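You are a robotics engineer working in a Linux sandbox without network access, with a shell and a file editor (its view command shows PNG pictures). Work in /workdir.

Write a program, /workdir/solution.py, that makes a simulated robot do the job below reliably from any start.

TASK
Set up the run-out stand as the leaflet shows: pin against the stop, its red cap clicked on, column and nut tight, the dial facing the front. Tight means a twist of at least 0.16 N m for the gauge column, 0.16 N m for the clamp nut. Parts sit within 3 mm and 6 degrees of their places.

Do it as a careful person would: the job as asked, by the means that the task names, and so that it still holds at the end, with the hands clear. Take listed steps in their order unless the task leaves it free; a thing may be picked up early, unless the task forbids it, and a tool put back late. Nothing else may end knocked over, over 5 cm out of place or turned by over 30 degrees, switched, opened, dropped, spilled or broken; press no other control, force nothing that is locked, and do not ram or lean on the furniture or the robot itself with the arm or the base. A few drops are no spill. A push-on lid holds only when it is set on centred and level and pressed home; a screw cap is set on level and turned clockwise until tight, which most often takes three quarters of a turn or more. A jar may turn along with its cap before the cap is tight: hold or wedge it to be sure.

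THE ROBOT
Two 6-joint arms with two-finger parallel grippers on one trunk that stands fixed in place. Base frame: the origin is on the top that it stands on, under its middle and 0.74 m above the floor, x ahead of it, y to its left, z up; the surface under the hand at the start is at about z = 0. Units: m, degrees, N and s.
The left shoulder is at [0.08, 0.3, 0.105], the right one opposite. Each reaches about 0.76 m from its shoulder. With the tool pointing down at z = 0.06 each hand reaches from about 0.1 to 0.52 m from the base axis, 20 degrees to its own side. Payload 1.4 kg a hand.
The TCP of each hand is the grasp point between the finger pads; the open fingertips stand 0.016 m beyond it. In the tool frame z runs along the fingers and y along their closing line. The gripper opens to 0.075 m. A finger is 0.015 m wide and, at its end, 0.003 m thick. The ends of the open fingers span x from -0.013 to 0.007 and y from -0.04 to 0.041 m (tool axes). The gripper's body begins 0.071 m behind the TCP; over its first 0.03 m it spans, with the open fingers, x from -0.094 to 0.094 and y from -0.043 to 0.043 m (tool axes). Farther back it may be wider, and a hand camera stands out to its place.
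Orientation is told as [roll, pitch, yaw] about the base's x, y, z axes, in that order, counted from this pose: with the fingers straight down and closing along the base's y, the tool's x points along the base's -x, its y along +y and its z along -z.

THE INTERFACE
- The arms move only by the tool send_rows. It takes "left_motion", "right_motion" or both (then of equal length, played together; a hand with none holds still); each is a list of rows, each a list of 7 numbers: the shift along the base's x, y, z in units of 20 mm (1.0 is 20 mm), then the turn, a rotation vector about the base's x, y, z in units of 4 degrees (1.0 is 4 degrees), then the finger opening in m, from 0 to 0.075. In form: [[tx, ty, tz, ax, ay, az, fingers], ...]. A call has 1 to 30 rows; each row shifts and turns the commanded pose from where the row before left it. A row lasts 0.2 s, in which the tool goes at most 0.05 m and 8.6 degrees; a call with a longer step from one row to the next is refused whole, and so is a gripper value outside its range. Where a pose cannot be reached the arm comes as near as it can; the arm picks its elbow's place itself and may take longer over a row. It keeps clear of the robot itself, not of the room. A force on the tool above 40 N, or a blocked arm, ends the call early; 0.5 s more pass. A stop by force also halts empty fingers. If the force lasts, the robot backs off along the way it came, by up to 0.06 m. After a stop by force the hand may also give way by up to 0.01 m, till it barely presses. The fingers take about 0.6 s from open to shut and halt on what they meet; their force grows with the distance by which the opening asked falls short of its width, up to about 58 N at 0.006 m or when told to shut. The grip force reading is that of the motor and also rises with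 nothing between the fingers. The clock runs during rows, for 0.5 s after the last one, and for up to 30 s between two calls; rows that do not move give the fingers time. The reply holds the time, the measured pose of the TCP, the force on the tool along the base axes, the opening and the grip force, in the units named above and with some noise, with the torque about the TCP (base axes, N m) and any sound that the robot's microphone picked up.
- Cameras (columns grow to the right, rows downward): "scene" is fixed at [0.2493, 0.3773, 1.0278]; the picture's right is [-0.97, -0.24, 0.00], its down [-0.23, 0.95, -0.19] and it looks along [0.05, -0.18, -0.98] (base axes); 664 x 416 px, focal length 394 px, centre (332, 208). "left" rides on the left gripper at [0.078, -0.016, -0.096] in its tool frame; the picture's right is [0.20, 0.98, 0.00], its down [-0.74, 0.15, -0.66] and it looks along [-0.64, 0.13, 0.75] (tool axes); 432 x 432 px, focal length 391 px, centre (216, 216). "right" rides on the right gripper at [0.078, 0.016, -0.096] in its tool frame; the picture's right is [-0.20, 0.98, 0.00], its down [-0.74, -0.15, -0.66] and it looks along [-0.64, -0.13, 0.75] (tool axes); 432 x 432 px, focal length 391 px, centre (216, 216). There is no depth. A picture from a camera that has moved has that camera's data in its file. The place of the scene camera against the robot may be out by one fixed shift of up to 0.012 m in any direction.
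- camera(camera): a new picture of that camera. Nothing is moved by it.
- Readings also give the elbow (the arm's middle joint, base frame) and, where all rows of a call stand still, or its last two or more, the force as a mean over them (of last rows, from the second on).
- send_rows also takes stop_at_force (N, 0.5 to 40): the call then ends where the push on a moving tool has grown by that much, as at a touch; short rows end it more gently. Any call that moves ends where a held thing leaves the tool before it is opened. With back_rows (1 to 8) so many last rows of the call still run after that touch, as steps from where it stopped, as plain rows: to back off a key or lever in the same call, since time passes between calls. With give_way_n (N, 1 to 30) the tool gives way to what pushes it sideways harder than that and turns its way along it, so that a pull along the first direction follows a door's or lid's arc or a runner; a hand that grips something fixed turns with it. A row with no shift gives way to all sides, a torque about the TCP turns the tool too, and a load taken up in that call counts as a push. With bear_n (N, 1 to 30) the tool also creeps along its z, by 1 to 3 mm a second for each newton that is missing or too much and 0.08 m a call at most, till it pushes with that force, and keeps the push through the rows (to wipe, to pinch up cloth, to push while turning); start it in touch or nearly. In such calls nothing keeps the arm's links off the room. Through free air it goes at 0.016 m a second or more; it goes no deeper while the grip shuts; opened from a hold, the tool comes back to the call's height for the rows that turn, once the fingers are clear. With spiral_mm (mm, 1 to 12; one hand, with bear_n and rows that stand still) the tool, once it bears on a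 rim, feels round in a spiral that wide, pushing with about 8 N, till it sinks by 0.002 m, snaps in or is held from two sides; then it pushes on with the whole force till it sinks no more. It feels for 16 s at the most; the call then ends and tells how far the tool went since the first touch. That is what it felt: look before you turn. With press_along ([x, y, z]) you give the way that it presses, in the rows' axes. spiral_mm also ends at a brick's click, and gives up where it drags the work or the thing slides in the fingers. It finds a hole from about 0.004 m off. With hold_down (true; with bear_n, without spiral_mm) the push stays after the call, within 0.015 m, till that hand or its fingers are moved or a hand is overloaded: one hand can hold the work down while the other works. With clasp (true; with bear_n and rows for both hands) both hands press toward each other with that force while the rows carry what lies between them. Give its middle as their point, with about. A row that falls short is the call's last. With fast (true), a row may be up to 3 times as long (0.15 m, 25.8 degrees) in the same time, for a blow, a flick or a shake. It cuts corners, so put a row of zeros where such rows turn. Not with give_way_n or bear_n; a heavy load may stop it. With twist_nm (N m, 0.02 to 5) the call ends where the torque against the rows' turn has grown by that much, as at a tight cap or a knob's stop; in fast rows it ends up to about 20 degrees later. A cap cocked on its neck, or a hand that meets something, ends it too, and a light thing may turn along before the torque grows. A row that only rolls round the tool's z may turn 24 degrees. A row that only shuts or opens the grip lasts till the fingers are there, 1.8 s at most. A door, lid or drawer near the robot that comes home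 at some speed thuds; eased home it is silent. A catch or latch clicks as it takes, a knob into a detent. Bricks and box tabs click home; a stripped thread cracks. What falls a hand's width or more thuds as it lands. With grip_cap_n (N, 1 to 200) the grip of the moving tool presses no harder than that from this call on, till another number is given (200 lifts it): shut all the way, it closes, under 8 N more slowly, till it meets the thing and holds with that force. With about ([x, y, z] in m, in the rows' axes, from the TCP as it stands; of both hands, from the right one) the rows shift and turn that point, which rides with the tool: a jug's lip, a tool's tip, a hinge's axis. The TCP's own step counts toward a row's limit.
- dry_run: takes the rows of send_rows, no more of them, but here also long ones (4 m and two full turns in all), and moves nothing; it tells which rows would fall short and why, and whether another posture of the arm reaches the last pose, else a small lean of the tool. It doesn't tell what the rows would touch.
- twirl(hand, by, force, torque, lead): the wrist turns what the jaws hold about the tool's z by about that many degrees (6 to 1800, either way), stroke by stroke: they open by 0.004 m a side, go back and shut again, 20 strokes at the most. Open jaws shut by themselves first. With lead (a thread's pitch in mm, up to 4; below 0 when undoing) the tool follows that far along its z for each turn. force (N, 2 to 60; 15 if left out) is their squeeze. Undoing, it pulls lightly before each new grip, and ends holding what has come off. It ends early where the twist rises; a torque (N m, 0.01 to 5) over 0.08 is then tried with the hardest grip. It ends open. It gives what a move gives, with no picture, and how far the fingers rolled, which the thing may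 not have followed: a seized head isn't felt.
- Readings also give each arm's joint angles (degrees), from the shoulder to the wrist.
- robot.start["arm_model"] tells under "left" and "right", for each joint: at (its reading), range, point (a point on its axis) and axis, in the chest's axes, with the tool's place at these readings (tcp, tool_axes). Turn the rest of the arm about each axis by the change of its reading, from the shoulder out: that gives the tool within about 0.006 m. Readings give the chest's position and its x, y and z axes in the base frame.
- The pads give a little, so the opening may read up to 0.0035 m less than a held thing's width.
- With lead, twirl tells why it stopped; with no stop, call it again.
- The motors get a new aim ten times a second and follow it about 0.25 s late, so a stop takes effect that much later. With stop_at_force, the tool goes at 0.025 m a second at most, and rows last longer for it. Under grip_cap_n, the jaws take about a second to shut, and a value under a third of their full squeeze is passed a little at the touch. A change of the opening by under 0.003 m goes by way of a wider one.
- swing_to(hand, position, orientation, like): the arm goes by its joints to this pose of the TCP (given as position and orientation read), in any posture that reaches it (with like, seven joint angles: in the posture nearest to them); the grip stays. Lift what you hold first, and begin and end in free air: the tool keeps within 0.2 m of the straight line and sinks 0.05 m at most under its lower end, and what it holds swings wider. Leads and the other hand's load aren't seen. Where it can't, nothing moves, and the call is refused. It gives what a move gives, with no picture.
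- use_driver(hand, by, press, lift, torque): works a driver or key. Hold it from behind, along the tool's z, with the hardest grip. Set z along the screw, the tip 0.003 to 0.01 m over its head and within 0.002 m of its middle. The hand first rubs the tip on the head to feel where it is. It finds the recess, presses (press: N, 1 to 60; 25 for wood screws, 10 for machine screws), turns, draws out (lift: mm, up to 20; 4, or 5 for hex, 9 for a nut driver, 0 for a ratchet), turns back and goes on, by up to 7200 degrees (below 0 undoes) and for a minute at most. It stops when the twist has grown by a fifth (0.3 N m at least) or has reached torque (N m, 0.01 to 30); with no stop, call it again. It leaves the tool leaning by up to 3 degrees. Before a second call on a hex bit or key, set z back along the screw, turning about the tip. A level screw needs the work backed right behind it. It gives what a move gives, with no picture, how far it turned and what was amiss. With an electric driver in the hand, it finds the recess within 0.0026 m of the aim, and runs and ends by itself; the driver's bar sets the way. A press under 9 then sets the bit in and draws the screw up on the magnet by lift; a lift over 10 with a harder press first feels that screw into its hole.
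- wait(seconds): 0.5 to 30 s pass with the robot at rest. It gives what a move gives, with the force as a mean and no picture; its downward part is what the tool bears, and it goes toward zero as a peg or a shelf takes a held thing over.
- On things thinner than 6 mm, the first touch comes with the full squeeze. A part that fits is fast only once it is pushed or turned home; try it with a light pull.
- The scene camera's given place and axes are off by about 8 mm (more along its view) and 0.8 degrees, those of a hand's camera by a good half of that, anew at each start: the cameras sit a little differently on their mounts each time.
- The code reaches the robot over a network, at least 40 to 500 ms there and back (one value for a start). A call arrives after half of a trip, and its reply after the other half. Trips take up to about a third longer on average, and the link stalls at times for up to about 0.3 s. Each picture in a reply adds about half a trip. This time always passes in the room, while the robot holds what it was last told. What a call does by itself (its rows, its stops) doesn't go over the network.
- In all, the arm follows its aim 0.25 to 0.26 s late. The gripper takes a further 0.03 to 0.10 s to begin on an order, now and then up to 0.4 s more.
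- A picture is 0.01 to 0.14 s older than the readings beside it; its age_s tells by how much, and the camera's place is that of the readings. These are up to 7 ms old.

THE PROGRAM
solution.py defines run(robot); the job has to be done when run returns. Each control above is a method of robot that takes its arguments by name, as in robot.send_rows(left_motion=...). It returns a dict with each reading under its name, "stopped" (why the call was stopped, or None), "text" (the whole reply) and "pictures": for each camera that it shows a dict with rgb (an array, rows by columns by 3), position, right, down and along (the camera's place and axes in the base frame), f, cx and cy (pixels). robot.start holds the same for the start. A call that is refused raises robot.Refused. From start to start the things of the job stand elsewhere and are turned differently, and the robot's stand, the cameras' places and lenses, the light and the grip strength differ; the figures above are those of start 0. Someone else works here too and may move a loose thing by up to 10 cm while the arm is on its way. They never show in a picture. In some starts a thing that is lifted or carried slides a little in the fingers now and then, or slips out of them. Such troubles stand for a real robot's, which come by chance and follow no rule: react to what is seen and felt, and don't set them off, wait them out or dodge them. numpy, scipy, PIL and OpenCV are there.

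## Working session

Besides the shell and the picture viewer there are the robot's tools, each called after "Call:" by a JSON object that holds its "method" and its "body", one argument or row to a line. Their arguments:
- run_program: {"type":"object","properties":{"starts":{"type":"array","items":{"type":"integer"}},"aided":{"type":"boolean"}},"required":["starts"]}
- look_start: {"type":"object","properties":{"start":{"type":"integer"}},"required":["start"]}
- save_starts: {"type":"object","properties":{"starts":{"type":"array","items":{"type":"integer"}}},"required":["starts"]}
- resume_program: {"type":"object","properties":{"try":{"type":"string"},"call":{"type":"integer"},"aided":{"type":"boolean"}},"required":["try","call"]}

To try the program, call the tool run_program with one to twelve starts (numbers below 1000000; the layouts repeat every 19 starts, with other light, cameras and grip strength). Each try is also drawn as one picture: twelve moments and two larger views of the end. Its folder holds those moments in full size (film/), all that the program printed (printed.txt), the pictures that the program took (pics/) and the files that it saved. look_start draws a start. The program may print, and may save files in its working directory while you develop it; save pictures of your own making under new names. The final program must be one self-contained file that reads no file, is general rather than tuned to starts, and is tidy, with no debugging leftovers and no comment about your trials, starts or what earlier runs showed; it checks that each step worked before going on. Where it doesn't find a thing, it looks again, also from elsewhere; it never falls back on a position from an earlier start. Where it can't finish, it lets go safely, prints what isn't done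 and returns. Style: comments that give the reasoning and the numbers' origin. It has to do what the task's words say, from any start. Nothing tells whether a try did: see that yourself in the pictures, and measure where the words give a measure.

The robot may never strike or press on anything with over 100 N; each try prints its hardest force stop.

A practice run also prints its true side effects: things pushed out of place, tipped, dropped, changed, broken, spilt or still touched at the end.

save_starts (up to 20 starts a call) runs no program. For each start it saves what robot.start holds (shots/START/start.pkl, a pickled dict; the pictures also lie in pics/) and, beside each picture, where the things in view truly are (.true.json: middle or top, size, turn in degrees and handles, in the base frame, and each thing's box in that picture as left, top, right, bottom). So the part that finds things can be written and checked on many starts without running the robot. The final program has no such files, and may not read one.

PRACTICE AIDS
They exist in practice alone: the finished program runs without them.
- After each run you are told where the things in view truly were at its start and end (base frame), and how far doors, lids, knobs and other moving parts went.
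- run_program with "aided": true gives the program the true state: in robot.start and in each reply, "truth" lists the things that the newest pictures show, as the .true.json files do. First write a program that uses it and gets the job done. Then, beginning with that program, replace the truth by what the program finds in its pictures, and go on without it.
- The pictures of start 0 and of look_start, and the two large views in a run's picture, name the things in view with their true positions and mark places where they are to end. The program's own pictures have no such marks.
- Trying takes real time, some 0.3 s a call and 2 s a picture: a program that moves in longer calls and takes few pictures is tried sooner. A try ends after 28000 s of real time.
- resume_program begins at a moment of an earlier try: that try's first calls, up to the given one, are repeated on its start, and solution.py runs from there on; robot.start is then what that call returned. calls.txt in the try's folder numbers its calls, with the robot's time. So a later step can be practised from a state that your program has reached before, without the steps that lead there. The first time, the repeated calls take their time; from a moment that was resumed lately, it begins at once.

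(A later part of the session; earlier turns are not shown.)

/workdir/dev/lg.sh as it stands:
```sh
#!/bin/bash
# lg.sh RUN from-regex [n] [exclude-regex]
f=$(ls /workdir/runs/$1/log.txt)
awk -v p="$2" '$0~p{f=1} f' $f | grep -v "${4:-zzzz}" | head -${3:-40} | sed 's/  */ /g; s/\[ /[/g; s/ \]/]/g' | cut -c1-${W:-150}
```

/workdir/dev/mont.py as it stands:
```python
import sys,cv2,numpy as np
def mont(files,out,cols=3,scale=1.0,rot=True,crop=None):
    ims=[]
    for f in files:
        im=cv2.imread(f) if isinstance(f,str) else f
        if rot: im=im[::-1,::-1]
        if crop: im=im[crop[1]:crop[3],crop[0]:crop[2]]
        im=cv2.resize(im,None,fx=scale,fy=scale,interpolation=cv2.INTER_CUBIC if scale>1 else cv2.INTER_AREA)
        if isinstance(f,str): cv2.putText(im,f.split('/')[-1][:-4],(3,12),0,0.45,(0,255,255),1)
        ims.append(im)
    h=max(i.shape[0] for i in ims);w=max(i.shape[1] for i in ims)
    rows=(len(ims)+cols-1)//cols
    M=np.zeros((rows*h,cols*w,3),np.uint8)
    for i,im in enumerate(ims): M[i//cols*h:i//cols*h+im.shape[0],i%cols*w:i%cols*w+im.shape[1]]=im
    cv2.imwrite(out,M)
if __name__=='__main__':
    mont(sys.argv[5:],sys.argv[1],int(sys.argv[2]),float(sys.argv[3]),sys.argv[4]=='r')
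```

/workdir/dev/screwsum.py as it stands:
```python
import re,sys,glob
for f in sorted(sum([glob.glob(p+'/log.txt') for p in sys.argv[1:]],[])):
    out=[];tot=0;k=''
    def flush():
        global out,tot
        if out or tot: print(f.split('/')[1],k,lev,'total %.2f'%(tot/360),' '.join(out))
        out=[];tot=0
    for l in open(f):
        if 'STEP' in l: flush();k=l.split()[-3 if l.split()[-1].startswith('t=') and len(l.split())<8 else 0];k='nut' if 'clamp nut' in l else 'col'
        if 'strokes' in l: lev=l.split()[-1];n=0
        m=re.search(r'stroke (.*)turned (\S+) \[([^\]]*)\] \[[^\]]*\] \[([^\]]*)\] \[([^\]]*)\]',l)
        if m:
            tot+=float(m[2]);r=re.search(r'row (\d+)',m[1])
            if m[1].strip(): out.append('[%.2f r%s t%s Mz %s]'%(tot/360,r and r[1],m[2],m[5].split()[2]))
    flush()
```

Call:
{"method": "run_program", "body": {
  "starts": [7,5,18,1,11,17,15,8],
  "aided": true
}}

```text
start 7: the program ran to its end; ended at 1859 s after 994 calls; force stops 0; side effects: none; picture: runs/030_start7/film.png
truly, at the start (base frame, m): stand base middle [0.355, 0.121, 0.016], turned -148.0 degrees; vee block middle [0.224, 0.319, 0.02], turned -102.0 degrees; vee block middle [0.372, 0.367, 0.02], turned -53.0 degrees; end stop middle [0.509, 0.429, 0.031], turned -153.0 degrees; stepped test pin middle [0.471, 0.259, 0.083], turned -157.0 degrees; guide rod middle [0.521, 0.28, 0.065], turned -157.0 degrees; height sleeve middle [0.309, -0.127, 0.025], turned -173.0 degrees; gauge arm middle [0.059, 0.143, 0.008], turned 163.0 degrees; dial gauge middle [0.585, 0.307, 0.061], turned -145.0 degrees; turning cap middle [0.131, -0.074, 0.009], turned -110.0 degrees; gauge column middle [0.28, -0.075, 0.045],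 turned -155.0 degrees; clamp nut middle [0.212, 0.025, 0.01], turned -174.0 degrees; marker pen middle [0.262, -0.417, 0.009], turned -165.0 degrees; leaflet middle [0.545, -0.013, 0.133], turned -132.0 degrees; gauge holder middle [0.528, 0.283, 0.023], turned -157.0 degrees
truly, at the end (base frame, m): stand base middle [0.355, 0.121, 0.016], turned -148.0 degrees; vee block middle [0.299, 0.126, 0.043], turned -148.0 degrees; vee block middle [0.375, 0.174, 0.043], turned 32.0 degrees; end stop middle [0.409, 0.195, 0.042], turned 122.0 degrees; stepped test pin middle [0.339, 0.151, 0.059], turned 122.0 degrees; guide rod middle [0.359, 0.114, 0.058], turned 141.0 degrees; height sleeve middle [0.378, 0.084, 0.065], turned -111.0 degrees; gauge arm middle [0.358, 0.116, 0.097], turned -148.0 degrees; dial gauge middle [0.336, 0.151, 0.12], turned -148.0 degrees; turning cap middle [0.278, 0.113, 0.059], turned 122.0 degrees; gauge column middle [0.378, 0.084, 0.068], turned -77.0 degrees; clamp nut middle [0.378, 0.084, 0.116], turned 152.0 degrees; marker pen middle [0.262, -0.417, 0.009], turned -165.0 degrees; gauge holder middle [0.528, 0.283, 0.023], turned -157.0 degrees; worn wheel middle [-0.12, -0.544, 0.007], turned -135.0 degrees; leaflet middle [0.545, -0.013, 0.133], turned -132.0 degrees
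vee block: the part has slipped out of the fingers
gauge arm: no grip on the gauge arm is within reach
gauge arm: no grip on the gauge arm is within reach
gauge arm: no grip on the gauge arm is within reach
gauge arm: no grip on the gauge arm is within reach
gauge arm: no grip on the gauge arm is within reach
gauge arm: no grip on the gauge arm is within reach
The stand is set up.

start 5: the program ran to its end; ended at 1754 s after 1094 calls; force stops 0; side effects: none; picture: runs/030_start5/film.png
truly, at the start (base frame, m): stand base middle [0.29, 0.202, 0.016], turned -147.0 degrees; vee block middle [0.287, 0.384, 0.02], turned -120.0 degrees; vee block middle [0.462, 0.384, 0.02], turned -15.0 degrees; end stop middle [0.528, 0.363, 0.031], turned -129.0 degrees; stepped test pin middle [0.522, 0.225, 0.083], turned -144.0 degrees; guide rod middle [0.566, 0.257, 0.065], turned -144.0 degrees; height sleeve middle [0.312, -0.07, 0.025], turned -104.0 degrees; gauge arm middle [0.09, 0.109, 0.008], turned 121.0 degrees; dial gauge middle [0.622, 0.298, 0.061], turned -132.0 degrees; turning cap middle [0.171, -0.033, 0.009], turned -168.0 degrees; gauge column middle [0.287, -0.019, 0.045], turned -143.0 degrees; clamp nut middle [0.191, 0.064, 0.01], turned -167.0 degrees; marker pen middle [0.262, -0.346, 0.009], turned -165.0 degrees; gauge holder middle [0.572, 0.262, 0.023], turned -144.0 degrees; leaflet middle [0.58, 0.002, 0.133], turned -137.0 degrees
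truly, at the end (base frame, m): stand base middle [0.29, 0.202, 0.016], turned -147.0 degrees; vee block middle [0.309, 0.254, 0.043], turned -147.0 degrees; vee block middle [0.234, 0.205, 0.043], turned 33.0 degrees; end stop middle [0.343, 0.276, 0.042], turned -147.0 degrees; stepped test pin middle [0.273, 0.231, 0.059], turned 123.0 degrees; guide rod middle [0.282, 0.204, 0.028], turned -118.0 degrees; height sleeve middle [0.315, 0.165, 0.065], turned -90.0 degrees; gauge arm middle [0.294, 0.197, 0.097], turned -147.0 degrees; dial gauge middle [0.272, 0.231, 0.12], turned -148.0 degrees; turning cap middle [0.213, 0.192, 0.059], turned 123.0 degrees; gauge column middle [0.314, 0.165, 0.068], turned -154.0 degrees; clamp nut middle [0.314, 0.165, 0.116], turned 102.0 degrees; marker pen middle [0.262, -0.346, 0.009], turned -165.0 degrees; worn wheel middle [-0.12, -0.474, 0.007], turned -135.0 degrees
red cap: the part has slipped out of the fingers
guide rod: the guide rod does not go into its place
The stand is set up.

start 18: the program ran to its end; ended at 1332 s after 864 calls; force stops 0; side effects: none; picture: runs/030_start18/film.png
truly, at the start (base frame, m): stand base middle [0.341, 0.173, 0.016], turned -156.0 degrees; vee block middle [0.249, 0.325, 0.02], turned -117.0 degrees; vee block middle [0.312, 0.459, 0.02], turned -78.0 degrees; end stop middle [0.574, 0.47, 0.031], turned -152.0 degrees; stepped test pin middle [0.551, 0.248, 0.083], turned -143.0 degrees; guide rod middle [0.594, 0.28, 0.065], turned -143.0 degrees; height sleeve middle [0.084, 0.026, 0.025], turned -171.0 degrees; gauge arm middle [0.113, 0.188, 0.008], turned 152.0 degrees; dial gauge middle [0.65, 0.322, 0.061], turned -131.0 degrees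; turning cap middle [0.135, -0.011, 0.009], turned -127.0 degrees; gauge column middle [0.223, 0.003, 0.045], turned -122.0 degrees; clamp nut middle [0.131, 0.111, 0.01], turned -151.0 degrees; marker pen middle [0.262, -0.346, 0.009], turned -165.0 degrees; gauge holder middle [0.6, 0.285, 0.023], turned -143.0 degrees; leaflet middle [0.571, 0.0, 0.133], turned -136.0 degrees
truly, at the end (base frame, m): stand base middle [0.341, 0.173, 0.016], turned -156.0 degrees; vee block middle [0.369, 0.222, 0.043], turned -156.0 degrees; vee block middle [0.286, 0.186, 0.043], turned -156.0 degrees; end stop middle [0.406, 0.238, 0.042], turned -156.0 degrees; stepped test pin middle [0.33, 0.205, 0.059], turned 114.0 degrees; guide rod middle [0.344, 0.165, 0.058], turned 171.0 degrees; height sleeve middle [0.359, 0.132, 0.065], turned -39.0 degrees; gauge arm middle [0.344, 0.167, 0.097], turned -157.0 degrees; dial gauge middle [0.327, 0.205, 0.12], turned -156.0 degrees; turning cap middle [0.265, 0.176, 0.059], turned -66.0 degrees; gauge column middle [0.359, 0.133, 0.068], turned -35.0 degrees; clamp nut middle [0.359, 0.133, 0.116], turned -166.0 degrees; marker pen middle [0.262, -0.346, 0.009], turned -165.0 degrees; worn wheel middle [-0.12, -0.474, 0.007], turned -135.0 degrees; gauge holder middle [0.6, 0.285, 0.023], turned -143.0 degrees
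vee block: the vee block is not where it was
gauge arm: no grip on the gauge arm is within reach
gauge arm: no grip on the gauge arm is within reach
The stand is set up.

start 1: the program ran to its end; ended at 1278 s after 862 calls; force stops 0; side effects: none; picture: runs/030_start1/film.png
truly, at the start (base frame, m): stand base middle [0.304, 0.226, 0.016], turned -132.0 degrees; vee block middle [0.438, 0.302, 0.02], turned -143.0 degrees; vee block middle [0.29, 0.451, 0.02], turned -84.0 degrees; end stop middle [0.417, 0.392, 0.031], turned -128.0 degrees; stepped test pin middle [0.523, 0.309, 0.083], turned -135.0 degrees; guide rod middle [0.561, 0.347, 0.065], turned -135.0 degrees; height sleeve middle [0.241, -0.025, 0.025], turned -153.0 degrees; gauge arm middle [0.031, 0.122, 0.008], turned 100.0 degrees; dial gauge middle [0.611, 0.396, 0.061], turned -123.0 degrees; turning cap middle [0.116, 0.044, 0.009], turned -108.0 degrees; gauge column middle [0.311, 0.04, 0.045], turned -113.0 degrees; clamp nut middle [0.164, 0.109, 0.01], turned -122.0 degrees; marker pen middle [0.262, -0.346, 0.009], turned -165.0 degrees; leaflet middle [0.509, -0.039, 0.133], turned -130.0 degrees
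truly, at the end (base frame, m): stand base middle [0.304, 0.226, 0.016], turned -132.0 degrees; vee block middle [0.309, 0.282, 0.043], turned -132.0 degrees; vee block middle [0.249, 0.215, 0.043], turned -132.0 degrees; end stop middle [0.336, 0.311, 0.042], turned -132.0 degrees; stepped test pin middle [0.281, 0.25, 0.059], turned 138.0 degrees; guide rod middle [0.31, 0.22, 0.058], turned 177.0 degrees; height sleeve middle [0.336, 0.196, 0.065], turned -121.0 degrees; gauge arm middle [0.309, 0.222, 0.097], turned -132.0 degrees; dial gauge middle [0.278, 0.249, 0.12], turned -137.0 degrees; turning cap middle [0.232, 0.197, 0.059], turned -42.0 degrees; gauge column middle [0.337, 0.196, 0.068], turned -50.0 degrees; clamp nut middle [0.337, 0.196, 0.116], turned -100.0 degrees; marker pen middle [0.262, -0.346, 0.009], turned -165.0 degrees; worn wheel middle [-0.12, -0.474, 0.007], turned -135.0 degrees; leaflet middle [0.509, -0.039, 0.133], turned -130.0 degrees; gauge holder middle [0.561, 0.357, 0.023], turned -133.0 degrees
vee block: the part has slipped out of the fingers
dial gauge: the dial gauge jams in the holder
The stand is set up.

start 11: the program ran to its end; ended at 1563 s after 1028 calls; force stops 0; side effects: none; picture: runs/030_start11/film.png
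truly, at the start (base frame, m): stand base middle [0.302, 0.205, 0.016], turned -110.0 degrees; vee block middle [0.314, 0.42, 0.02], turned -139.0 degrees; vee block middle [0.418, 0.432, 0.02], turned -23.0 degrees; end stop middle [0.475, 0.488, 0.031], turned -103.0 degrees; stepped test pin middle [0.476, 0.343, 0.083], turned -145.0 degrees; guide rod middle [0.52, 0.374, 0.065], turned -145.0 degrees; height sleeve middle [0.122, -0.049, 0.025], turned -128.0 degrees; gauge arm middle [0.081, 0.135, 0.008], turned 167.0 degrees; dial gauge middle [0.577, 0.414, 0.061], turned -133.0 degrees; turning cap middle [0.114, 0.038, 0.009], turned -119.0 degrees; gauge column middle [0.246, -0.015, 0.045], turned -120.0 degrees; clamp nut middle [0.19, 0.062, 0.01], turned -116.0 degrees; leaflet middle [0.496, -0.014, 0.133], turned -147.0 degrees; gauge holder middle [0.526, 0.379, 0.023], turned -145.0 degrees
truly, at the end (base frame, m): stand base middle [0.302, 0.205, 0.016], turned -110.0 degrees; vee block middle [0.285, 0.259, 0.043], turned -110.0 degrees; vee block middle [0.254, 0.175, 0.043], turned -110.0 degrees; end stop middle [0.299, 0.296, 0.042], turned -20.0 degrees; stepped test pin middle [0.27, 0.218, 0.059], turned 160.0 degrees; gauge arm middle [0.307, 0.203, 0.097], turned -110.0 degrees; dial gauge middle [0.269, 0.217, 0.12], turned -111.0 degrees; turning cap middle [0.246, 0.151, 0.059], turned 160.0 degrees; clamp nut middle [0.343, 0.19, 0.116], turned -90.0 degrees; marker pen middle [0.262, -0.346, 0.009], turned -165.0 degrees; worn wheel middle [-0.12, -0.474, 0.007], turned -135.0 degrees; leaflet middle [0.496, -0.014, 0.133], turned -147.0 degrees
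gauge arm: no grip on the gauge arm is within reach
gauge arm: no grip on the gauge arm is within reach
gauge arm: no grip on the gauge arm is within reach
gauge arm: the part has slipped out of the fingers
dial gauge: the part has slipped out of the fingers
The stand is set up.

start 17: the program ran to its end; ended at 1719 s after 1151 calls; force stops 0; side effects: none; picture: runs/030_start17/film.png
truly, at the start (base frame, m): stand base middle [0.366, 0.15, 0.016], turned -131.0 degrees; vee block middle [0.455, 0.262, 0.02], turned -121.0 degrees; vee block middle [0.397, 0.388, 0.02], turned -76.0 degrees; end stop middle [0.56, 0.317, 0.031], turned -117.0 degrees; stepped test pin middle [0.564, 0.19, 0.083], turned -123.0 degrees; guide rod middle [0.594, 0.236, 0.065], turned -123.0 degrees; height sleeve middle [0.103, -0.017, 0.025], turned -125.0 degrees; gauge arm middle [0.146, 0.159, 0.008], turned 157.0 degrees; dial gauge middle [0.631, 0.294, 0.061], turned -111.0 degrees; turning cap middle [0.236, -0.061, 0.009], turned -99.0 degrees; gauge column middle [0.414, -0.009, 0.045], turned -127.0 degrees; clamp nut middle [0.309, -0.045, 0.01], turned -172.0 degrees; marker pen middle [0.297, -0.382, 0.009], turned -165.0 degrees; gauge holder middle [0.598, 0.242, 0.023], turned -123.0 degrees; leaflet middle [0.577, -0.038, 0.133], turned -134.0 degrees
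truly, at the end (base frame, m): stand base middle [0.366, 0.15, 0.016], turned -131.0 degrees; vee block middle [0.371, 0.207, 0.043], turned -131.0 degrees; vee block middle [0.311, 0.139, 0.043], turned -131.0 degrees; end stop middle [0.397, 0.236, 0.042], turned -131.0 degrees; stepped test pin middle [0.342, 0.174, 0.059], turned 139.0 degrees; guide rod middle [0.373, 0.145, 0.058], turned -150.0 degrees; height sleeve middle [0.4, 0.121, 0.065], turned -24.0 degrees; gauge arm middle [0.371, 0.146, 0.097], turned -132.0 degrees; dial gauge middle [0.341, 0.173, 0.12], turned -132.0 degrees; turning cap middle [0.295, 0.12, 0.059], turned 139.0 degrees; gauge column middle [0.399, 0.121, 0.068], turned -57.0 degrees; clamp nut middle [0.399, 0.121, 0.116], turned -179.0 degrees; marker pen middle [0.297, -0.382, 0.009], turned -165.0 degrees
vee block: the vee block is not where it was
dial gauge: the dial gauge does not sit right
The stand is set up.

start 15: the program ran to its end; ended at 1471 s after 1070 calls; force stops 0; side effects: none; picture: runs/030_start15/film.png
truly, at the start (base frame, m): stand base middle [0.365, -0.149, 0.016], turned -48.0 degrees; vee block middle [0.213, -0.229, 0.02], turned -9.0 degrees; vee block middle [0.163, -0.124, 0.02], turned 76.0 degrees; end stop middle [0.049, -0.094, 0.031], turned -35.0 degrees; stepped test pin middle [0.232, 0.002, 0.083], turned -45.0 degrees; guide rod middle [0.194, 0.04, 0.065], turned -45.0 degrees; height sleeve middle [0.63, -0.307, 0.025], turned -66.0 degrees; gauge arm middle [0.438, -0.457, 0.008], turned -172.0 degrees; dial gauge middle [0.144, 0.09, 0.061], turned -33.0 degrees; turning cap middle [0.411, -0.339, 0.009], turned -65.0 degrees; gauge column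 middle [0.522, -0.219, 0.045], turned -48.0 degrees; clamp nut middle [0.466, -0.309, 0.01], turned -33.0 degrees; gauge holder middle [0.188, 0.046, 0.023], turned -45.0 degrees; leaflet middle [0.547, -0.034, 0.133], turned -45.0 degrees
truly, at the end (base frame, m): stand base middle [0.365, -0.149, 0.016], turned -48.0 degrees; vee block middle [0.31, -0.138, 0.043], turned -48.0 degrees; vee block middle [0.37, -0.205, 0.043], turned -48.0 degrees; end stop middle [0.283, -0.109, 0.042], turned -138.0 degrees; stepped test pin middle [0.339, -0.17, 0.059], turned -138.0 degrees; guide rod middle [0.372, -0.143, 0.058], turned -81.0 degrees; height sleeve middle [0.398, -0.119, 0.065], turned -44.0 degrees; gauge arm middle [0.37, -0.145, 0.097], turned -47.0 degrees; dial gauge middle [0.341, -0.172, 0.12], turned -49.0 degrees; turning cap middle [0.387, -0.223, 0.059], turned -138.0 degrees; gauge column middle [0.398, -0.119, 0.068], turned 26.0 degrees; clamp nut middle [0.398, -0.119, 0.116], turned -96.0 degrees; gauge holder middle [0.188, 0.046, 0.023], turned -45.0 degrees; insulating tape middle [0.057, 0.594, 0.01], turned -45.0 degrees; leaflet middle [0.547, -0.034, 0.133], turned -45.0 degrees
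The stand is set up.

start 8: the program ran to its end; ended at 1255 s after 809 calls; force stops 0; side effects: none; picture: runs/030_start8/film.png
truly, at the start (base frame, m): stand base middle [0.286, 0.224, 0.016], turned -164.0 degrees; vee block middle [0.346, 0.391, 0.02], turned -127.0 degrees; vee block middle [0.412, 0.459, 0.02], turned -57.0 degrees; end stop middle [0.51, 0.487, 0.031], turned -158.0 degrees; stepped test pin middle [0.483, 0.314, 0.083], turned -164.0 degrees; guide rod middle [0.535, 0.33, 0.065], turned -164.0 degrees; height sleeve middle [0.141, -0.058, 0.025], turned -101.0 degrees; gauge arm middle [0.075, 0.106, 0.008], turned 146.0 degrees; dial gauge middle [0.602, 0.349, 0.061], turned -152.0 degrees; turning cap middle [0.225, 0.009, 0.009], turned -154.0 degrees; gauge column middle [0.336, 0.059, 0.045], turned -111.0 degrees; clamp nut middle [0.178, 0.071, 0.01], turned -134.0 degrees; marker pen middle [0.262, -0.346, 0.009], turned -165.0 degrees; leaflet middle [0.55, 0.029, 0.133], turned -124.0 degrees
truly, at the end (base frame, m): stand base middle [0.286, 0.224, 0.016], turned -164.0 degrees; vee block middle [0.32, 0.269, 0.043], turned -164.0 degrees; vee block middle [0.234, 0.244, 0.043], turned 16.0 degrees; end stop middle [0.359, 0.28, 0.042], turned -164.0 degrees; stepped test pin middle [0.279, 0.257, 0.059], turned -74.0 degrees; guide rod middle [0.288, 0.216, 0.058], turned -165.0 degrees; height sleeve middle [0.298, 0.182, 0.065], turned -60.0 degrees; gauge arm middle [0.288, 0.218, 0.097], turned -165.0 degrees; dial gauge middle [0.277, 0.256, 0.12], turned -162.0 degrees; turning cap middle [0.21, 0.237, 0.059], turned 106.0 degrees; gauge column middle [0.298, 0.181, 0.068],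 turned 10.0 degrees; clamp nut middle [0.298, 0.181, 0.116], turned -163.0 degrees; marker pen middle [0.262, -0.346, 0.009], turned -165.0 degrees; gauge holder middle [0.543, 0.332, 0.023], turned -163.0 degrees; leaflet middle [0.55, 0.029, 0.133], turned -124.0 degrees
The stand is set up.
```

```bash
cd /workdir; grep -H END runs/030_start*/log.txt | sed 's/runs.//; s/.log.txt//' | cut -c1-200; grep -H leant runs/030_*/log.txt | cut -c1-200; python dev/screwsum.py 'runs/030_*' | cut -c1-150; grep -H drawn runs/030_*/log.txt | sed 's/runs.030_//; s/.log.txt:.......//' | paste - - | cut -c1-170
```

```text
030_start1:[1629] END [] t=1278 vee 0.5, vee 0.4, stop 0.8, pin 0.4, cap 0.9, column 1.1, sleeve 1.3, rod 0.4, arm 0.7/0/2, nut 0.3, dial 1.1/-5/3
030_start11:[1973] END [] t=1563 vee 1.0, vee 1.5, stop 0.9, pin 1.4, cap 1.0, column 1.4, sleeve 1.1, rod 1.0, arm 1.3/0/2, nut 0.9, dial 1.4/-1/2
030_start15:[1901] END [] t=1470 vee 0.4, vee 0.5, stop 1.0, pin 0.5, cap 0.7, column 1.1, sleeve 0.7, rod 0.8, arm 0.7/1/2, nut 0.3, dial 1.2/-1/1
030_start17:[2098] END [] t=1718 vee 1.3, vee 1.1, stop 0.6, pin 0.4, cap 0.4, column 1.3, sleeve 0.8, rod 0.8, arm 0.6/-1/2, nut 0.7, dial 1.0/-1/0
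030_start18:[1764] END [] t=1332 vee 0.6, vee 0.9, stop 0.9, pin 0.8, cap 0.9, column 1.3, sleeve 0.7, rod 0.5, arm 0.7/-1/2, nut 0.7, dial 1.3/0/1
030_start5:[2255] END [] t=1753 vee 1.0, vee 0.7, stop 0.6, pin 0.7, cap 0.9, column 1.2, sleeve 1.1, rod 33.8, arm 0.8/0/2, nut 0.5, dial 0.9/-1/1
030_start7:[2070] END [] t=1858 vee 0.9, vee 0.6, stop 0.7, pin 0.4, cap 0.7, column 1.4, sleeve 1.1, rod 0.5, arm 0.9/0/2, nut 1.0, dial 1.8/0/2
030_start8:[1656] END [] t=1254 vee 0.6, vee 0.7, stop 0.5, pin 0.2, cap 0.4, column 1.2, sleeve 1.0, rod 0.4, arm 0.6/-1/2, nut 0.4, dial 0.5/2/1
030_start1 col 2.5 total 3.98 [3.96 r8 t49 Mz -0.22] [3.98 r3 t6 Mz -0.29]
030_start1 nut 3.5 total 5.27 [5.24 r12 t76 Mz -0.17] [5.27 r3 t8 Mz -0.11] [5.27 r3 t2 Mz -0.32]
030_start11 col 2.8 total 4.01 [3.99 r9 t51 Mz -0.17] [4.01 r3 t8 Mz -0.16]
030_start11 nut 3.8 total 5.26 [5.24 r12 t69 Mz -0.33] [5.26 r3 t6 Mz -0.31]
030_start15 col 3.7 total 4.03 [4.01 r10 t54 Mz -0.26] [4.03 r3 t10 Mz -0.24]
030_start15 nut 4.7 total 5.26 [5.25 r23 t148 Mz 0.12] [5.26 r3 t3 Mz -0.32]
030_start17 col 3.7 total 4.06 [4.04 r12 t75 Mz -0.08] [4.06 r3 t7 Mz -0.17]
030_start17 nut 5.6 total 5.16 [5.12 r3 t7 Mz -0.24] [5.16 r4 t13 Mz -0.29]
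030_start18 col 2.7 total 4.04 [4.00 r9 t50 Mz -0.25] [4.04 r4 t16 Mz -0.15]
030_start18 nut 3.8 total 5.27 [5.26 r17 t105 Mz 0.1] [5.27 r3 t4 Mz -0.33]
030_start5 col 3.7 total 4.04 [4.01 r10 t57 Mz -0.14] [4.04 r3 t14 Mz -0.18]
030_start5 nut 5.7 total 5.50 [5.49 r30 t188 Mz -0.18] [5.50 r3 t3 Mz -0.32]
030_start7 col 3.8 total 3.99 [3.98 r8 t46 Mz -0.18] [3.99 r3 t6 Mz -0.23]
030_start7 nut 6.0 total 5.26 [3.59 r7 t36 Mz -0.06] [5.25 r18 t116 Mz -0.27] [5.26 r3 t4 Mz -0.25]
030_start8 col 2.9 total 3.99 [3.96 r9 t53 Mz -0.26] [3.99 r3 t10 Mz -0.26]
030_start8 nut 5.4 total 5.28 [5.27 r22 t140 Mz 0.] [5.28 r3 t2 Mz -0.32]
start1  drawn 12 [ 0.5  0.9 -1.7] [ 0.02 -0.03 -0.02]	start1  drawn 52 [-0.7  0.8 -2.3] [ 0.01 -0.04  0.  ]
start1  drawn 12 [-4.  -1.2 -1.7] [ 0.02 -0.06  0.01]	start1  drawn 42 [-3.4 -0.2 -2.1] [ 0.02  0.02 -0.01]
start1  drawn 12 [-4.8 -1.  -9. ] [ 0.3  -0.26  0.  ]	start1  drawn 12 [ 0.4  0.2 -2.1] [-0.01 -0.05 -0.04]
start1  drawn 54 [-0.7 -0.3 -1.9] [ 0.03 -0.05 -0.03]	start11  drawn 12 [-0.1  0.2 -1.6] [ 0.05 -0.02  0.  ]
start11  drawn 52 [ 1.  -0.8 -3.1] [ 0.03  0.   -0.01]	start11  drawn 12 [-1.9 -0.9 -1.4] [ 0.02 -0.01  0.  ]
start11  drawn 42 [-3.1 -0.1 -2.3] [ 0.02 -0.02 -0.02]	start11  drawn 12 [-2.1 -1.3 -2.6] [ 0.03 -0.01  0.01]
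start11  drawn 12 [-0.3  0.3 -3.4] [ 0.03 -0.07  0.01]	start11  drawn 54 [-2.9 -1.8 -2.4] [ 0.02  0.   -0.03]
start15  drawn 12 [ 0.7 -0.6 -2.6] [0.01 0.01 0.03]	start15  drawn 52 [ 0.2 -0.4 -2.8] [0.06 0.03 0.03]
start15  drawn 12 [ 0.5 -0.4 -2.4] [ 0.05 -0.03 -0.04]	start15  drawn 42 [-1.5 -1.8 -2. ] [ 0.05  0.01 -0.04]
start15  drawn 12 [ 0.9 -0.3 -3.9] [ 0.01 -0.02  0.03]	start15  drawn 53 [-1.2 -1.5 -2.5] [ 0.04 -0.03 -0.04]
start17  drawn 12 [ 0.2 -0.5 -2.8] [ 0.   -0.04 -0.05]	start17  drawn 52 [-0.2  0.  -2.7] [ 0.01 -0.03  0.01]
start17  drawn 12 [-1.7 -0.4 -1.5] [ 0.02 -0.04  0.03]	start17  drawn 42 [-2.4  0.1 -0.8] [ 0.    0.02 -0.04]
start17  drawn 12 [-3.6 -0.7 -2. ] [ 0.01 -0.01 -0.05]	start17  drawn 54 [-3.8 -0.8 -2.3] [ 0.01 -0.03  0.03]
start18  drawn 12 [ 1.3 -0.5 -2.1] [-0.06 -0.12  0.02]	start18  drawn 52 [ 0.4  0.1 -2.2] [-0.01  0.    0.01]
start18  drawn 12 [-3.3  0.  -1.7] [-0.02 -0.03  0.01]	start18  drawn 42 [-3.1  0.7 -1.2] [0.   0.   0.04]
start18  drawn 12 [-2.   0.3 -2.9] [-0.02 -0.08  0.02]	start18  drawn 54 [-3.3 -1.6 -3.5] [0.03 0.   0.02]
start5  drawn 12 [ 1.1 -0.4 -2.5] [-0.06 -0.05  0.01]	start5  drawn 52 [ 0.5 -0.8 -2.6] [ 0.03 -0.01 -0.02]
start5  drawn 12 [-2.7  0.2 -1.1] [ 0.01 -0.04 -0.02]	start5  drawn 42 [-2.3  0.2 -2.3] [-0.02 -0.06 -0.01]
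start5  drawn 12 [-2.7 -0.7 -2.5] [-0.02 -0.03 -0.03]	start5  drawn 54 [-3.1  0.2 -1.7] [-0.02 -0.03 -0.01]
start7  drawn 12 [ 1.2 -0.5 -3.1] [-0.04 -0.08 -0.04]	start7  drawn 53 [-0.4  0.8 -2.3] [ 0.02 -0.01  0.03]
start7  drawn 12 [-1.3  0.9 -1.3] [-0.05  0.   -0.01]	start7  drawn 42 [-3.5  0.6 -2.4] [0.03 0.03 0.02]
start7  drawn 12 [-1.  -0.9 -1.6] [ 0.01 -0.06 -0.03]	start7  drawn 54 [-2.8 -0.7 -2.5] [-0.03 -0.02 -0.03]
start8  drawn 12 [-0.6 -0.3 -2.4] [-0.04  0.   -0.01]	start8  drawn 52 [ 0.4 -0.4 -2.1] [ 0.02 -0.04 -0.02]
start8  drawn 12 [-3.4 -0.2 -0.7] [ 0.02 -0.07 -0.02]	start8  drawn 42 [-3.5  0.1 -1.6] [-0.01 -0.02  0.01]
start8  drawn 12 [-0.8  0.5 -2.3] [-0.03 -0.03  0.03]	start8  drawn 54 [-3.   0.3 -2. ] [-0.03  0.    0.05]
```

```bash
cd /workdir; W=170 dev/lg.sh 030_start5 'STEP 7' 110 'slide level|tempered'
```

```text
[1233] STEP 7 guide rod t=962
[1233] plan guide rod direct 0.6
[1238] pick guide rod [0. 0. 80.] [180. 30. 180.] [-4. 34. 46. 72. 4. 5.]
[1239] sight holder score 0.83 len 78 [-0.4 0.35 -0.92 0.18 0.07 -0.01] 149
[1239] sight guide rod score 0.51 len 84 [-0.22 0.34 0.17 0.87 0.06 -0.59] 150
[1244] gripped 0.0089 55.7 [1.48 -0.33 2.58 -0.11 -0.17 0.06]
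[1245] drawn 12 [-2.7 0.2 -1.1] [0.01 -0.04 -0.02]
[1247] drawn 42 [-2.3 0.2 -2.3] [-0.02 -0.06 -0.01]
[1249] hold score 0.63 len 85 [0.6 0.26 0.5 0.64 1.16 -0.39] tilt 2.7 z 103.9 [(1, 104)] 151
[1258] hold score 0.85 len 85 [0.6 0.03 0.56 0.13 1.36 -0.08] tilt 0.7 z 80.7 [(1, 82)] 152
[1258] plate score 0.78 len 268 [0.99 0.05 -0.56 0.28 -0.17 0.02] 153
[1258] tempered [1.02 -0.14 -0.47 0.14 -0.17 0.06]
[1258] miss [1.23 -1.16 -7.97 -0.96 -0.16 0.16]
[1264] hold score 0.81 len 81 [1.62 0.09 0.78 0.13 -0.6 -0.08] tilt 2.3 z 72.5 [(2, 74)] 154
[1265] plate score 0.78 len 276 [0.26 -0.49 -0.65 0.24 -0.17 0.13] 155
[1265] tempered [0.28 -0.65 -0.59 0.12 -0.15 0.16]
[1265] miss [-1.12 2. 0.08 1.4 1.73 0.16]
[1271] hold score 0.85 len 84 [0.63 -0.06 0.63 0.02 1.23 -0.01] tilt 2.2 z 72.9 [(0, 74)] 156
[1272] plate score 0.78 len 282 [1.07 -0.15 -0.7 0.17 -0.18 0.02] 157
[1272] tempered [1.1 -0.33 -0.61 0.07 -0.18 0.04]
[1272] miss [0.26 -1.35 -0.39 -1.59 -1.54 0.15]
[1277] slide level 13.0 short 14.6 [0.3 -0.7 0.] [0.3 0. 0.1] [-1.3 0.5 5.7]
[1278] slide level 11.0 short 13.9 [0. -0.6 0.] [0.3 0.3 -0.] [-3.1 2.8 12.8]
[1280] slide push 5 short 14.3 [0.6 -0.1 -0.] [0.1 -0.2 -0.] [-1.6 1.4 6.2]
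[1282] slide push 10 short 14.0 [0.2 0.4 -0.] [0. -0.1 -0.2] [0.2 0.8 9.2]
[1284] slide push 15 short 13.4 [-0.2 0.6 -0.] [-0. 0.1 -0.1] [-1.1 1.3 13.8]
[1286] hold score 0.76 len 76 [-0.31 -0.11 -0.13 -0.02 -0.63 0.03] tilt 2.0 z 72.2 [(1, 58)] 158
[1286] insert guide rod 0 short 14.6 False
[1292] hold score 0.76 len 81 [0.53 -0.08 0.5 0.02 -0.59 -0.] tilt 2.2 z 77.0 [(1, 63)] 159
[1292] plate score 0.78 len 270 [0.48 -0.49 -0.73 0.11 -0.1 0.08] 160
[1292] tempered [0.54 -0.62 -0.65 0.03 -0.12 0.1]
[1292] miss [-2.65 2.18 -4.52 1.38 1.74 0.01]
[1303] hold score 0.78 len 84 [-0.12 -0.01 -0.19 0.2 1.22 -0.11] tilt 1.4 z 74.1 [(3, 59)] 161
[1303] plate score 0.80 len 277 [-0.3 -1.35 -0.88 0.05 -0.07 0.31] 162
[1303] tempered [-0.27 -1.42 -0.87 -0.01 -0.11 0.28]
[1303] miss [-0.45 0.71 -1.84 -0.73 -1.05 0.1]
[1312] hold score 0.75 len 76 [-0.67 -0.02 -0.27 0.14 0.58 -0.08] tilt 0.8 z 73.4 [(1, 58)] 163
[1312] plate score 0.78 len 283 [0.33 -1.34 -1.17 -0.1 -0.04 0.08] 164
[1312] tempered [0.38 -1.38 -1.13 -0.13 -0.08 0.08]
[1312] miss [-1.46 1.41 -1.41 0.61 0.58 -0.15]
[1325] hold score 0.77 len 82 [1.09 -0.21 1.04 0.01 0.26 0.01] tilt 0.6 z 70.7 [(2, 58)] 165
[1325] plate score 0.79 len 271 [0.03 -2.13 -1.75 -0.1 -0.15 0.15] 166
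[1325] tempered [0.13 -2.26 -1.66 -0.17 -0.17 0.19]
[1325] miss [-1.49 1.28 0.78 0.25 0.78 0.08]
[1335] hold score 0.78 len 83 [1.24 -0.2 0.94 0.06 0.96 -0.01] tilt 0.3 z 71.6 [(2, 58)] 167
[1336] plate score 0.79 len 281 [-0.69 -1.92 -1.14 -0.02 -0.01 0.39] 168
[1336] tempered [-0.65 -1.95 -1.15 -0.07 -0.08 0.32]
[1336] miss [-0.14 0.25 0.46 -0.16 -0.08 0.14]
[1343] slide level 13.1 short 14.3 [0. -0.8 0.] [0.2 0.2 0.2] [-2.3 -0.5 7.1]
[1344] slide level 11.1 short 13.5 [0.5 -0.6 -0.] [0.1 0.1 0.1] [-2.9 1.1 13.7]
[1346] slide push 5 short 13.7 [0.4 -0.1 -0.] [0.1 0.1 -0.1] [-1.7 0.2 11.1]
[1348] slide push 10 short 13.3 [0.1 0.3 -0.] [0.1 -0.2 -0.1] [-1.2 -0.1 13.2]
[1350] slide push 15 short 11.7 [-0.8 0.1 0.] [0.1 -0. 0.] [-0.7 -0.2 15.7]
[1351] slide push 15 short 10.8 [-1. 0.5 0.] [-0. -0.3 -0.1] [-3.6 0. 16.4]
[1353] hold score 0.76 len 67 [-0.41 0.02 -0.56 0.15 -0.99 -0.09] tilt 1.7 z 69.6 [(1, 58)] 169
[1387] KEYS {'the left tool went since the first touch': [-0.0013, -0.0002, 0.0]}
[1387] STOP [-0.3 -0.9 6.2] 0.0088
[1389] slide level 14.1 short 15.4 [-0.2 0.8 -0.] [0.2 0.1 -0.] [-2.6 0.8 15.8]
[1390] slide level 12.1 short 13.4 [-1. 0.5 0.] [0.1 -0.2 -0.1] [-2.4 0.9 17.2]
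[1392] slide level 10.1 short 12.5 [-0.3 0.6 -0.] [0.3 -0.2 -0.3] [-4.9 1.2 22.7]
[1395] slide push 5 short 12.7 [-0.3 -0. 0.] [0.3 -0.1 -0.4] [-3.6 0.9 17.8]
[1397] slide push 10 short 12.2 [-0.8 0.6 0.] [0.3 -0.1 -0.4] [-2.3 0.6 21.6]
[1399] slide push 15 short 10.3 [-2.1 1.5 0.] [0.1 -0.6 -0.4] [-3.7 0.8 21.8]
[1401] slide push 15 short 9.8 [-2. 1.5 0.] [0.1 -0.4 -0.5] [-4.5 -0.8 27.7]
[1401] insert guide rod 1 short 9.8 False
[1409] hold score 0.77 len 77 [0.95 -0.15 0.76 0.08 0.46 -0.04] tilt 1.2 z 75.4 [(3, 62)] 170
[1409] plate score 0.78 len 269 [-0.42 -1.18 -0.84 0.18 -0.1 0.28] 171
[1409] tempered [-0.39 -1.3 -0.79 0.07 -0.12 0.29]
[1409] miss [-2.85 2.06 -3.01 0.89 0.42 -0.52]
[1419] hold score 0.77 len 82 [1.03 -0.1 1.06 0.08 0.72 -0.04] tilt 0.5 z 73.2 [(3, 60)] 172
[1420] plate score 0.80 len 269 [-0.57 -1.63 -1.09 -0.05 0.06 0.11] 173
[1420] tempered [-0.48 -1.68 -1.04 -0.12 -0.01 0.15]
[1420] miss [-2.19 1.94 -1.06 0.37 0.42 0.06]
[1430] hold score 0.77 len 78 [0.41 -0.09 0.44 0.08 1.04 -0.04] tilt 0.6 z 73.5 [(2, 59)] 174
[1431] plate score 0.80 len 265 [-0.64 -1.74 -1.13 -0.02 0.02 0.21] 175
[1431] tempered [-0.57 -1.79 -1.1 -0.09 -0.04 0.22]
[1431] miss [-1.9 1.71 -1.45 0.28 0.63 0.13]
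[1441] hold score 0.82 len 65 [6.11 -0.17 9.66 -0.17 -2.84 0.11] SLID tilt 4.6 z 62.2 [(2, 59)] 176
[1441] plate score 0.79 len 276 [-1. -2.01 -1.17 -0.03 0.01 0.27] 177
[1441] tempered [-0.94 -2.03 -1.15 -0.09 -0.04 0.27]
[1441] miss [-5.82 4.61 9.68 3.11 3.5 -0.22]
[1454] hold score 0.74 len 72 [1.58 -0.08 1.07 -0.11 0.4 0.06] tilt 0.2 z 71.2 [(6, 70)] 178
[1454] plate score 0.76 len 281 [0.8 -1.34 -1.3 0.02 -0.24 0.17] 179
[1454] tempered [0.82 -1.49 -1.21 -0.08 -0.24 0.17]
[1454] miss [-2.32 -2.12 0.72 -0.51 0.44 0.09]
[1466] slide level 12.8 short 14.3 [0.3 0.9 -0.] [-0.2 0.2 0.] [0.4 0.7 8.9]
[1467] slide level 10.8 short 14.0 [0.2 0.8 -0.] [-0.2 0.3 -0.] [-1.6 1.4 13.5]
[1469] slide push 5 short 14.2 [0.3 -0.2 -0.] [-0.1 0.1 -0.] [-0.4 0.1 6.8]
[1471] slide push 10 short 13.9 [0.1 0.2 -0.] [-0.1 -0. -0.1] [-0.6 0. 11.2]
[1473] slide push 15 short 13.0 [0.1 1.5 -0.] [-0.1 -0.2 -0.1] [-0.9 0.2 15.3]
[1474] hold score 0.74 len 72 [1.35 -0.13 1.11 -0.26 0.44 0.13] tilt 0.5 z 70.2 [(6, 70)] 180
[1474] insert guide rod 2 short 13.2 False
[1478] hold score 0.76 len 80 [1.47 -0.11 1. -0.38 -0.81 0.2] tilt 0.7 z 74.0 [(8, 72)] 181
[1478] plate score 0.78 len 286 [1.01 -0.22 -0.64 0.21 -0.22 0.04] 182
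[1478] tempered [1.01 -0.39 -0.56 0.08 -0.2 0.08]
[1478] miss [5.16 -2.57 -1.35 -0.02 -0.36 -0.18]
[1486] hold score 0.78 len 72 [1.44 -0.06 1.2 -0.08 1.72 0.04] tilt 2.0 z 71.7 [(7, 70)] 183
[1486] plate score 0.76 len 267 [1.29 0.15 -0.64 0.27 -0.16 -0.07] 184
[1486] tempered [1.35 -0.09 -0.49 0.1 -0.16 -0.]
[1486] miss [1.45 -0.85 1.03 -1.49 -1.37 0.19]
[1494] hold score 0.77 len 75 [1.28 -0.09 1.04 -0.25 -0.46 0.13] tilt 2.7 z 73.5 [(5, 71)] 185
[1495] plate score 0.80 len 248 [-0.26 -0.92 -0.72 0.21 -0.15 0.17] 186
[1495] tempered [-0.22 -1.06 -0.64 0.06 -0.13 0.22]
[1495] miss [-4.06 4.02 -1.01 1.5 2.2 0.28]
[1500] hold score 0.78 len 72 [1.26 -0.12 1.21 -0.18 1.34 0.09] tilt 1.7 z 72.6 [(7, 71)] 187
[1501] plate score 0.76 len 275 [0.92 -0.18 -0.55 0.25 -0.13 -0.] 188
[1501] tempered [0.94 -0.31 -0.49 0.08 -0.15 0.05]
[1501] miss [2.08 -2.83 0.1 -1.38 -1.12 0.14]
[1507] hold score 0.78 len 79 [-0.04 -0.04 -0.14 -0.24 -0.36 0.12] tilt 1.6 z 74.2 [(6, 70)] 189
[1508] plate score 0.77 len 263 [1.02 0.19 -0.4 0.28 -0.15 -0.] 190
```

```bash
cd /workdir; W=190 dev/lg.sh 030_start5 '^.1508' 75 'slide level|tempered|plate score'; cd runs/030_start5; python ../../dev/mont.py ../../tmp/m.png 3 0.6 0 d156_hold.jpg d158_hold.jpg d159_hold.jpg d161_hold.jpg d176_hold.jpg d178_hold.jpg
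```

```text
[1508] plate score 0.77 len 263 [1.02 0.19 -0.4 0.28 -0.15 -0.] 190
[1508] tempered [1.03 0.02 -0.31 0.13 -0.15 0.03]
[1508] miss [-1.84 2.56 -1.37 1.06 0.95 0.15]
[1516] slide level 13.7 short 15.2 [1.5 0. -0.] [0.2 0.6 -0.1] [-1.5 0.9 8.]
[1518] slide level 11.7 short 14.6 [1.2 -0.9 0.] [0.2 0.5 0.1] [-2.4 1.5 15.9]
[1520] slide push 5 short 15.2 [1.4 -1.1 0.] [0.2 0.3 0.] [-2.2 1.2 6.7]
[1522] slide push 10 short 15.3 [1.5 -0.2 -0.] [0.1 0.1 -0.1] [-1.2 0.4 6.3]
[1523] slide push 15 short 14.8 [1.1 -0.2 -0.] [-0. -0. 0.1] [-1. 0.2 12.9]
[1525] hold score 0.73 len 75 [1.52 -0.13 1.03 -0.3 -0.39 0.16] tilt 0.3 z 70.5 [(7, 70)] 191
[1556] KEYS {'the left tool went since the first touch': [-0.0014, 0.0001, 0.0]}
[1556] STOP [0.6 -1. 9.] 0.0088
[1558] slide level 11.0 short 11.9 [-0.3 -1. 0.] [-0.1 0.1 0.4] [-0.4 1.3 17.8]
[1560] slide level 9.0 short 10.0 [-0.8 -0.8 0.] [0.1 -0.1 0.2] [-1.3 0.4 18.4]
[1562] slide level 7.0 short 9.6 [1. -1.9 0.] [0.3 0.4 -0.1] [-1.3 1. 18.1]
[1565] slide push 5 short 9.6 [1.7 -1.3 0.] [0.3 0.2 -0.2] [-1.2 -0.7 15.]
[1568] slide push 10 short 8.7 [0.2 -1. 0.] [0.1 0. -0.2] [-0.5 0. 18.6]
[1569] slide push 15 short 7.5 [-0.8 -0.4 0.] [0. -0.4 -0.2] [-1.4 -0.4 21.]
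[1572] slide push 15 short 6.0 [0.4 -1.3 0.] [0.3 -0.1 -0.2] [-1.6 -0.3 22.]
[1574] slide push 15 short 4.9 [3.1 -3.4 0.] [0.7 0.6 -0.1] [0.8 -0.9 21.9]
[1577] slide push 15 short 5.0 [3.6 -3.6 0.] [0.9 0.7 -0.1] [-0.2 -1.8 20.3]
[1577] insert guide rod 3 short 5.0 False
[1583] STEP 7 guide rod the guide rod does not go into its place t=1182
[1588] hold score 0.76 len 72 [0.27 0.08 0.33 -0.25 0.07 0.13] tilt 1.0 z 83.2 [(16, 81)] 192
[1588] plate score 0.78 len 456 [0.83 -0.05 -0.45 0.16 0.03 0.18] 193
[1588] tempered [0.86 -0.14 -0.43 0.08 -0.06 0.11]
[1588] miss [0.78 -1.58 -10.45 -0.42 -0.79 0.46]
[1595] hold score 0.75 len 73 [0.96 -0.53 0.99 -0.75 -1.69 0.39] tilt 2.1 z 70.4 [(14, 70)] 194
[1595] plate score 0.80 len 360 [0.77 -0.27 -0.7 0.2 -0.06 0.15] 195
[1595] tempered [0.83 -0.42 -0.63 0.09 -0.12 0.12]
[1595] miss [-0.98 1.84 2.11 0.34 2.21 0.08]
[1604] hold score 0.72 len 80 [-1.35 0.09 -0.96 -0.3 0.55 0.15] tilt 2.1 z 76.2 [(16, 73)] 196
[1604] plate score 0.79 len 412 [0.47 -0.44 -0.56 0.2 -0.12 0.24] 197
[1604] tempered [0.5 -0.56 -0.52 0.1 -0.15 0.21]
[1604] miss [1.53 -0.46 -3.51 -0.22 -1.85 0.2]
[1614] hold score 0.74 len 73 [0.87 0.07 0.92 -0.32 0.69 0.16] tilt 0.8 z 69.3 [(16, 69)] 198
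[1614] plate score 0.78 len 406 [1.07 -0.25 -1.02 0.2 -0.24 0.19] 199
[1614] tempered [1.19 -0.5 -0.85 0.09 -0.25 0.17]
[1614] miss [3.41 -1.33 3.06 -0.19 -0.5 -0.17]
[1622] hold score 0.77 len 73 [0.86 0.03 0.96 -0.37 0.18 0.19] tilt 0.7 z 72.2 [(15, 71)] 200
[1623] plate score 0.80 len 395 [0.48 -0.73 -0.69 0.21 -0.13 0.24] 201
[1623] tempered [0.47 -0.82 -0.69 0.09 -0.16 0.22]
[1623] miss [-1.24 0.45 0.36 0.19 0.72 0.17]
[1626] slide level 12.8 short 12.6 [-1.5 1.6 -0.] [-0.2 -0.3 -0.2] [0.4 0.4 0.7]
[1627] slide level 10.8 short 12.1 [-1.4 1.1 -0.] [-0.1 -0.3 -0.1] [-0.3 0.3 5.9]
[1629] slide level 8.8 short 11.4 [-0.3 0. 0.] [0. -0. 0.1] [-2.2 0.8 10.7]
[1631] slide push 5 short 11.3 [0.4 0.2 -0.] [-0. -0. 0.] [-1.7 0.6 8.3]
[1634] slide push 10 short 11.1 [0.1 0.1 -0.] [-0. 0. 0.] [-1.3 1.2 10.1]
[1636] slide push 15 short 10.3 [0.7 0.3 -0.] [-0. 0.1 -0.2] [-1.4 0.1 13.7]
[1637] hold score 0.76 len 78 [-0.04 -0.03 0.06 -0.5 -0.11 0.25] tilt 0.3 z 69.1 [(18, 69)] 202
[1637] insert guide rod 0 short 11.6 False
[1642] hold score 0.72 len 74 [-0.29 -0.13 0.06 -0.58 0.45 0.3] tilt 0.4 z 77.8 [(18, 76)] 203
[1642] plate score 0.78 len 440 [0.73 -0.15 -0.46 0.22 -0.06 0.12] 204
[1642] tempered [0.75 -0.24 -0.46 0.11 -0.1 0.11]
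[1642] miss [0.45 -1.23 -5.01 -0.3 -0.25 -0.2]
[1650] hold score 0.69 len 74 [0.15 -0.07 0.03 -0.5 -0.38 0.26] tilt 1.3 z 72.2 [(18, 71)] 205
[1650] plate score 0.80 len 402 [0.23 -0.71 -0.7 0.22 -0.1 0.29] 206
[1650] tempered [0.28 -0.86 -0.64 0.11 -0.14 0.26]
[1650] miss [-0.13 0.69 0.37 0.65 0.98 -0.09]
[1656] slide level 13.4 short 13.1 [-1.4 0.8 0.] [-0.2 -0.2 -0.1] [0.7 0.3 -0.6]
[1657] slide level 11.4 short 12.3 [-1.3 1. -0.] [-0.2 -0.1 -0.2] [0.8 -0.4 5.1]
[1659] slide level 9.4 short 11.5 [-0.1 0.4 -0.] [-0.1 0.1 -0.1] [-1.1 -0.1 10.5]
[1661] slide push 5 short 11.5 [-0.1 -0. 0.] [-0.1 0.1 0.2] [-0.3 0. 8.4]
[1663] slide push 10 short 11.1 [-0. 0.3 -0.] [-0.1 -0.2 0.1] [-0.6 -0.4 9.5]
[1665] slide push 15 short 10.2 [1.2 -1. 0.] [0. 0.2 0.2] [0.5 0. 13.]
[1667] hold score 0.84 len 71 [0.9 -0.24 1.21 -0.44 13.6 0.23] SLID tilt 13.8 z 67.5 [(21, 68)] 207
[1698] KEYS {'the left tool went since the first touch': [-0.0002, 0.0004, -0.0011]}
[1698] STOP [0.3 -1.2 10.4] 0.0088
[1700] slide level 7.0 short 8.4 [0.9 -1.3 0.] [0.1 0.4 0.2] [0.2 0.3 12.1]
[1702] slide level 5.0 short 6.6 [5. -2.3 -0.] [0.4 1. 0.] [1.2 -0.8 11.2]
[1704] slide level 3.0 short 5.0 [7.3 -3.2 -0.] [0.6 1.4 -0.2] [0.3 -1.2 11.8]
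[1706] slide level 1.0 short 3.4 [9.1 -4.3 -0.] [0.9 1.7 -0.2] [1.5 -2.9 9.7]
[1707] slide push 5 short 3.0 [5.6 -2.2 -0.] [0.4 0.9 -0.2] [2.5 -1. 7.8]
[1709] slide push 10 short 2.5 [4.9 -2. -0.] [0.3 0.8 -0.2] [2. -1.1 10.]
[1711] slide push 15 short -4.3 [-7.4 5.6 -0.] [-1.1 -1.2 -0.2] [2.3 -2.4 6.8]
[1711] insert guide rod 1 short -4.3 False
```

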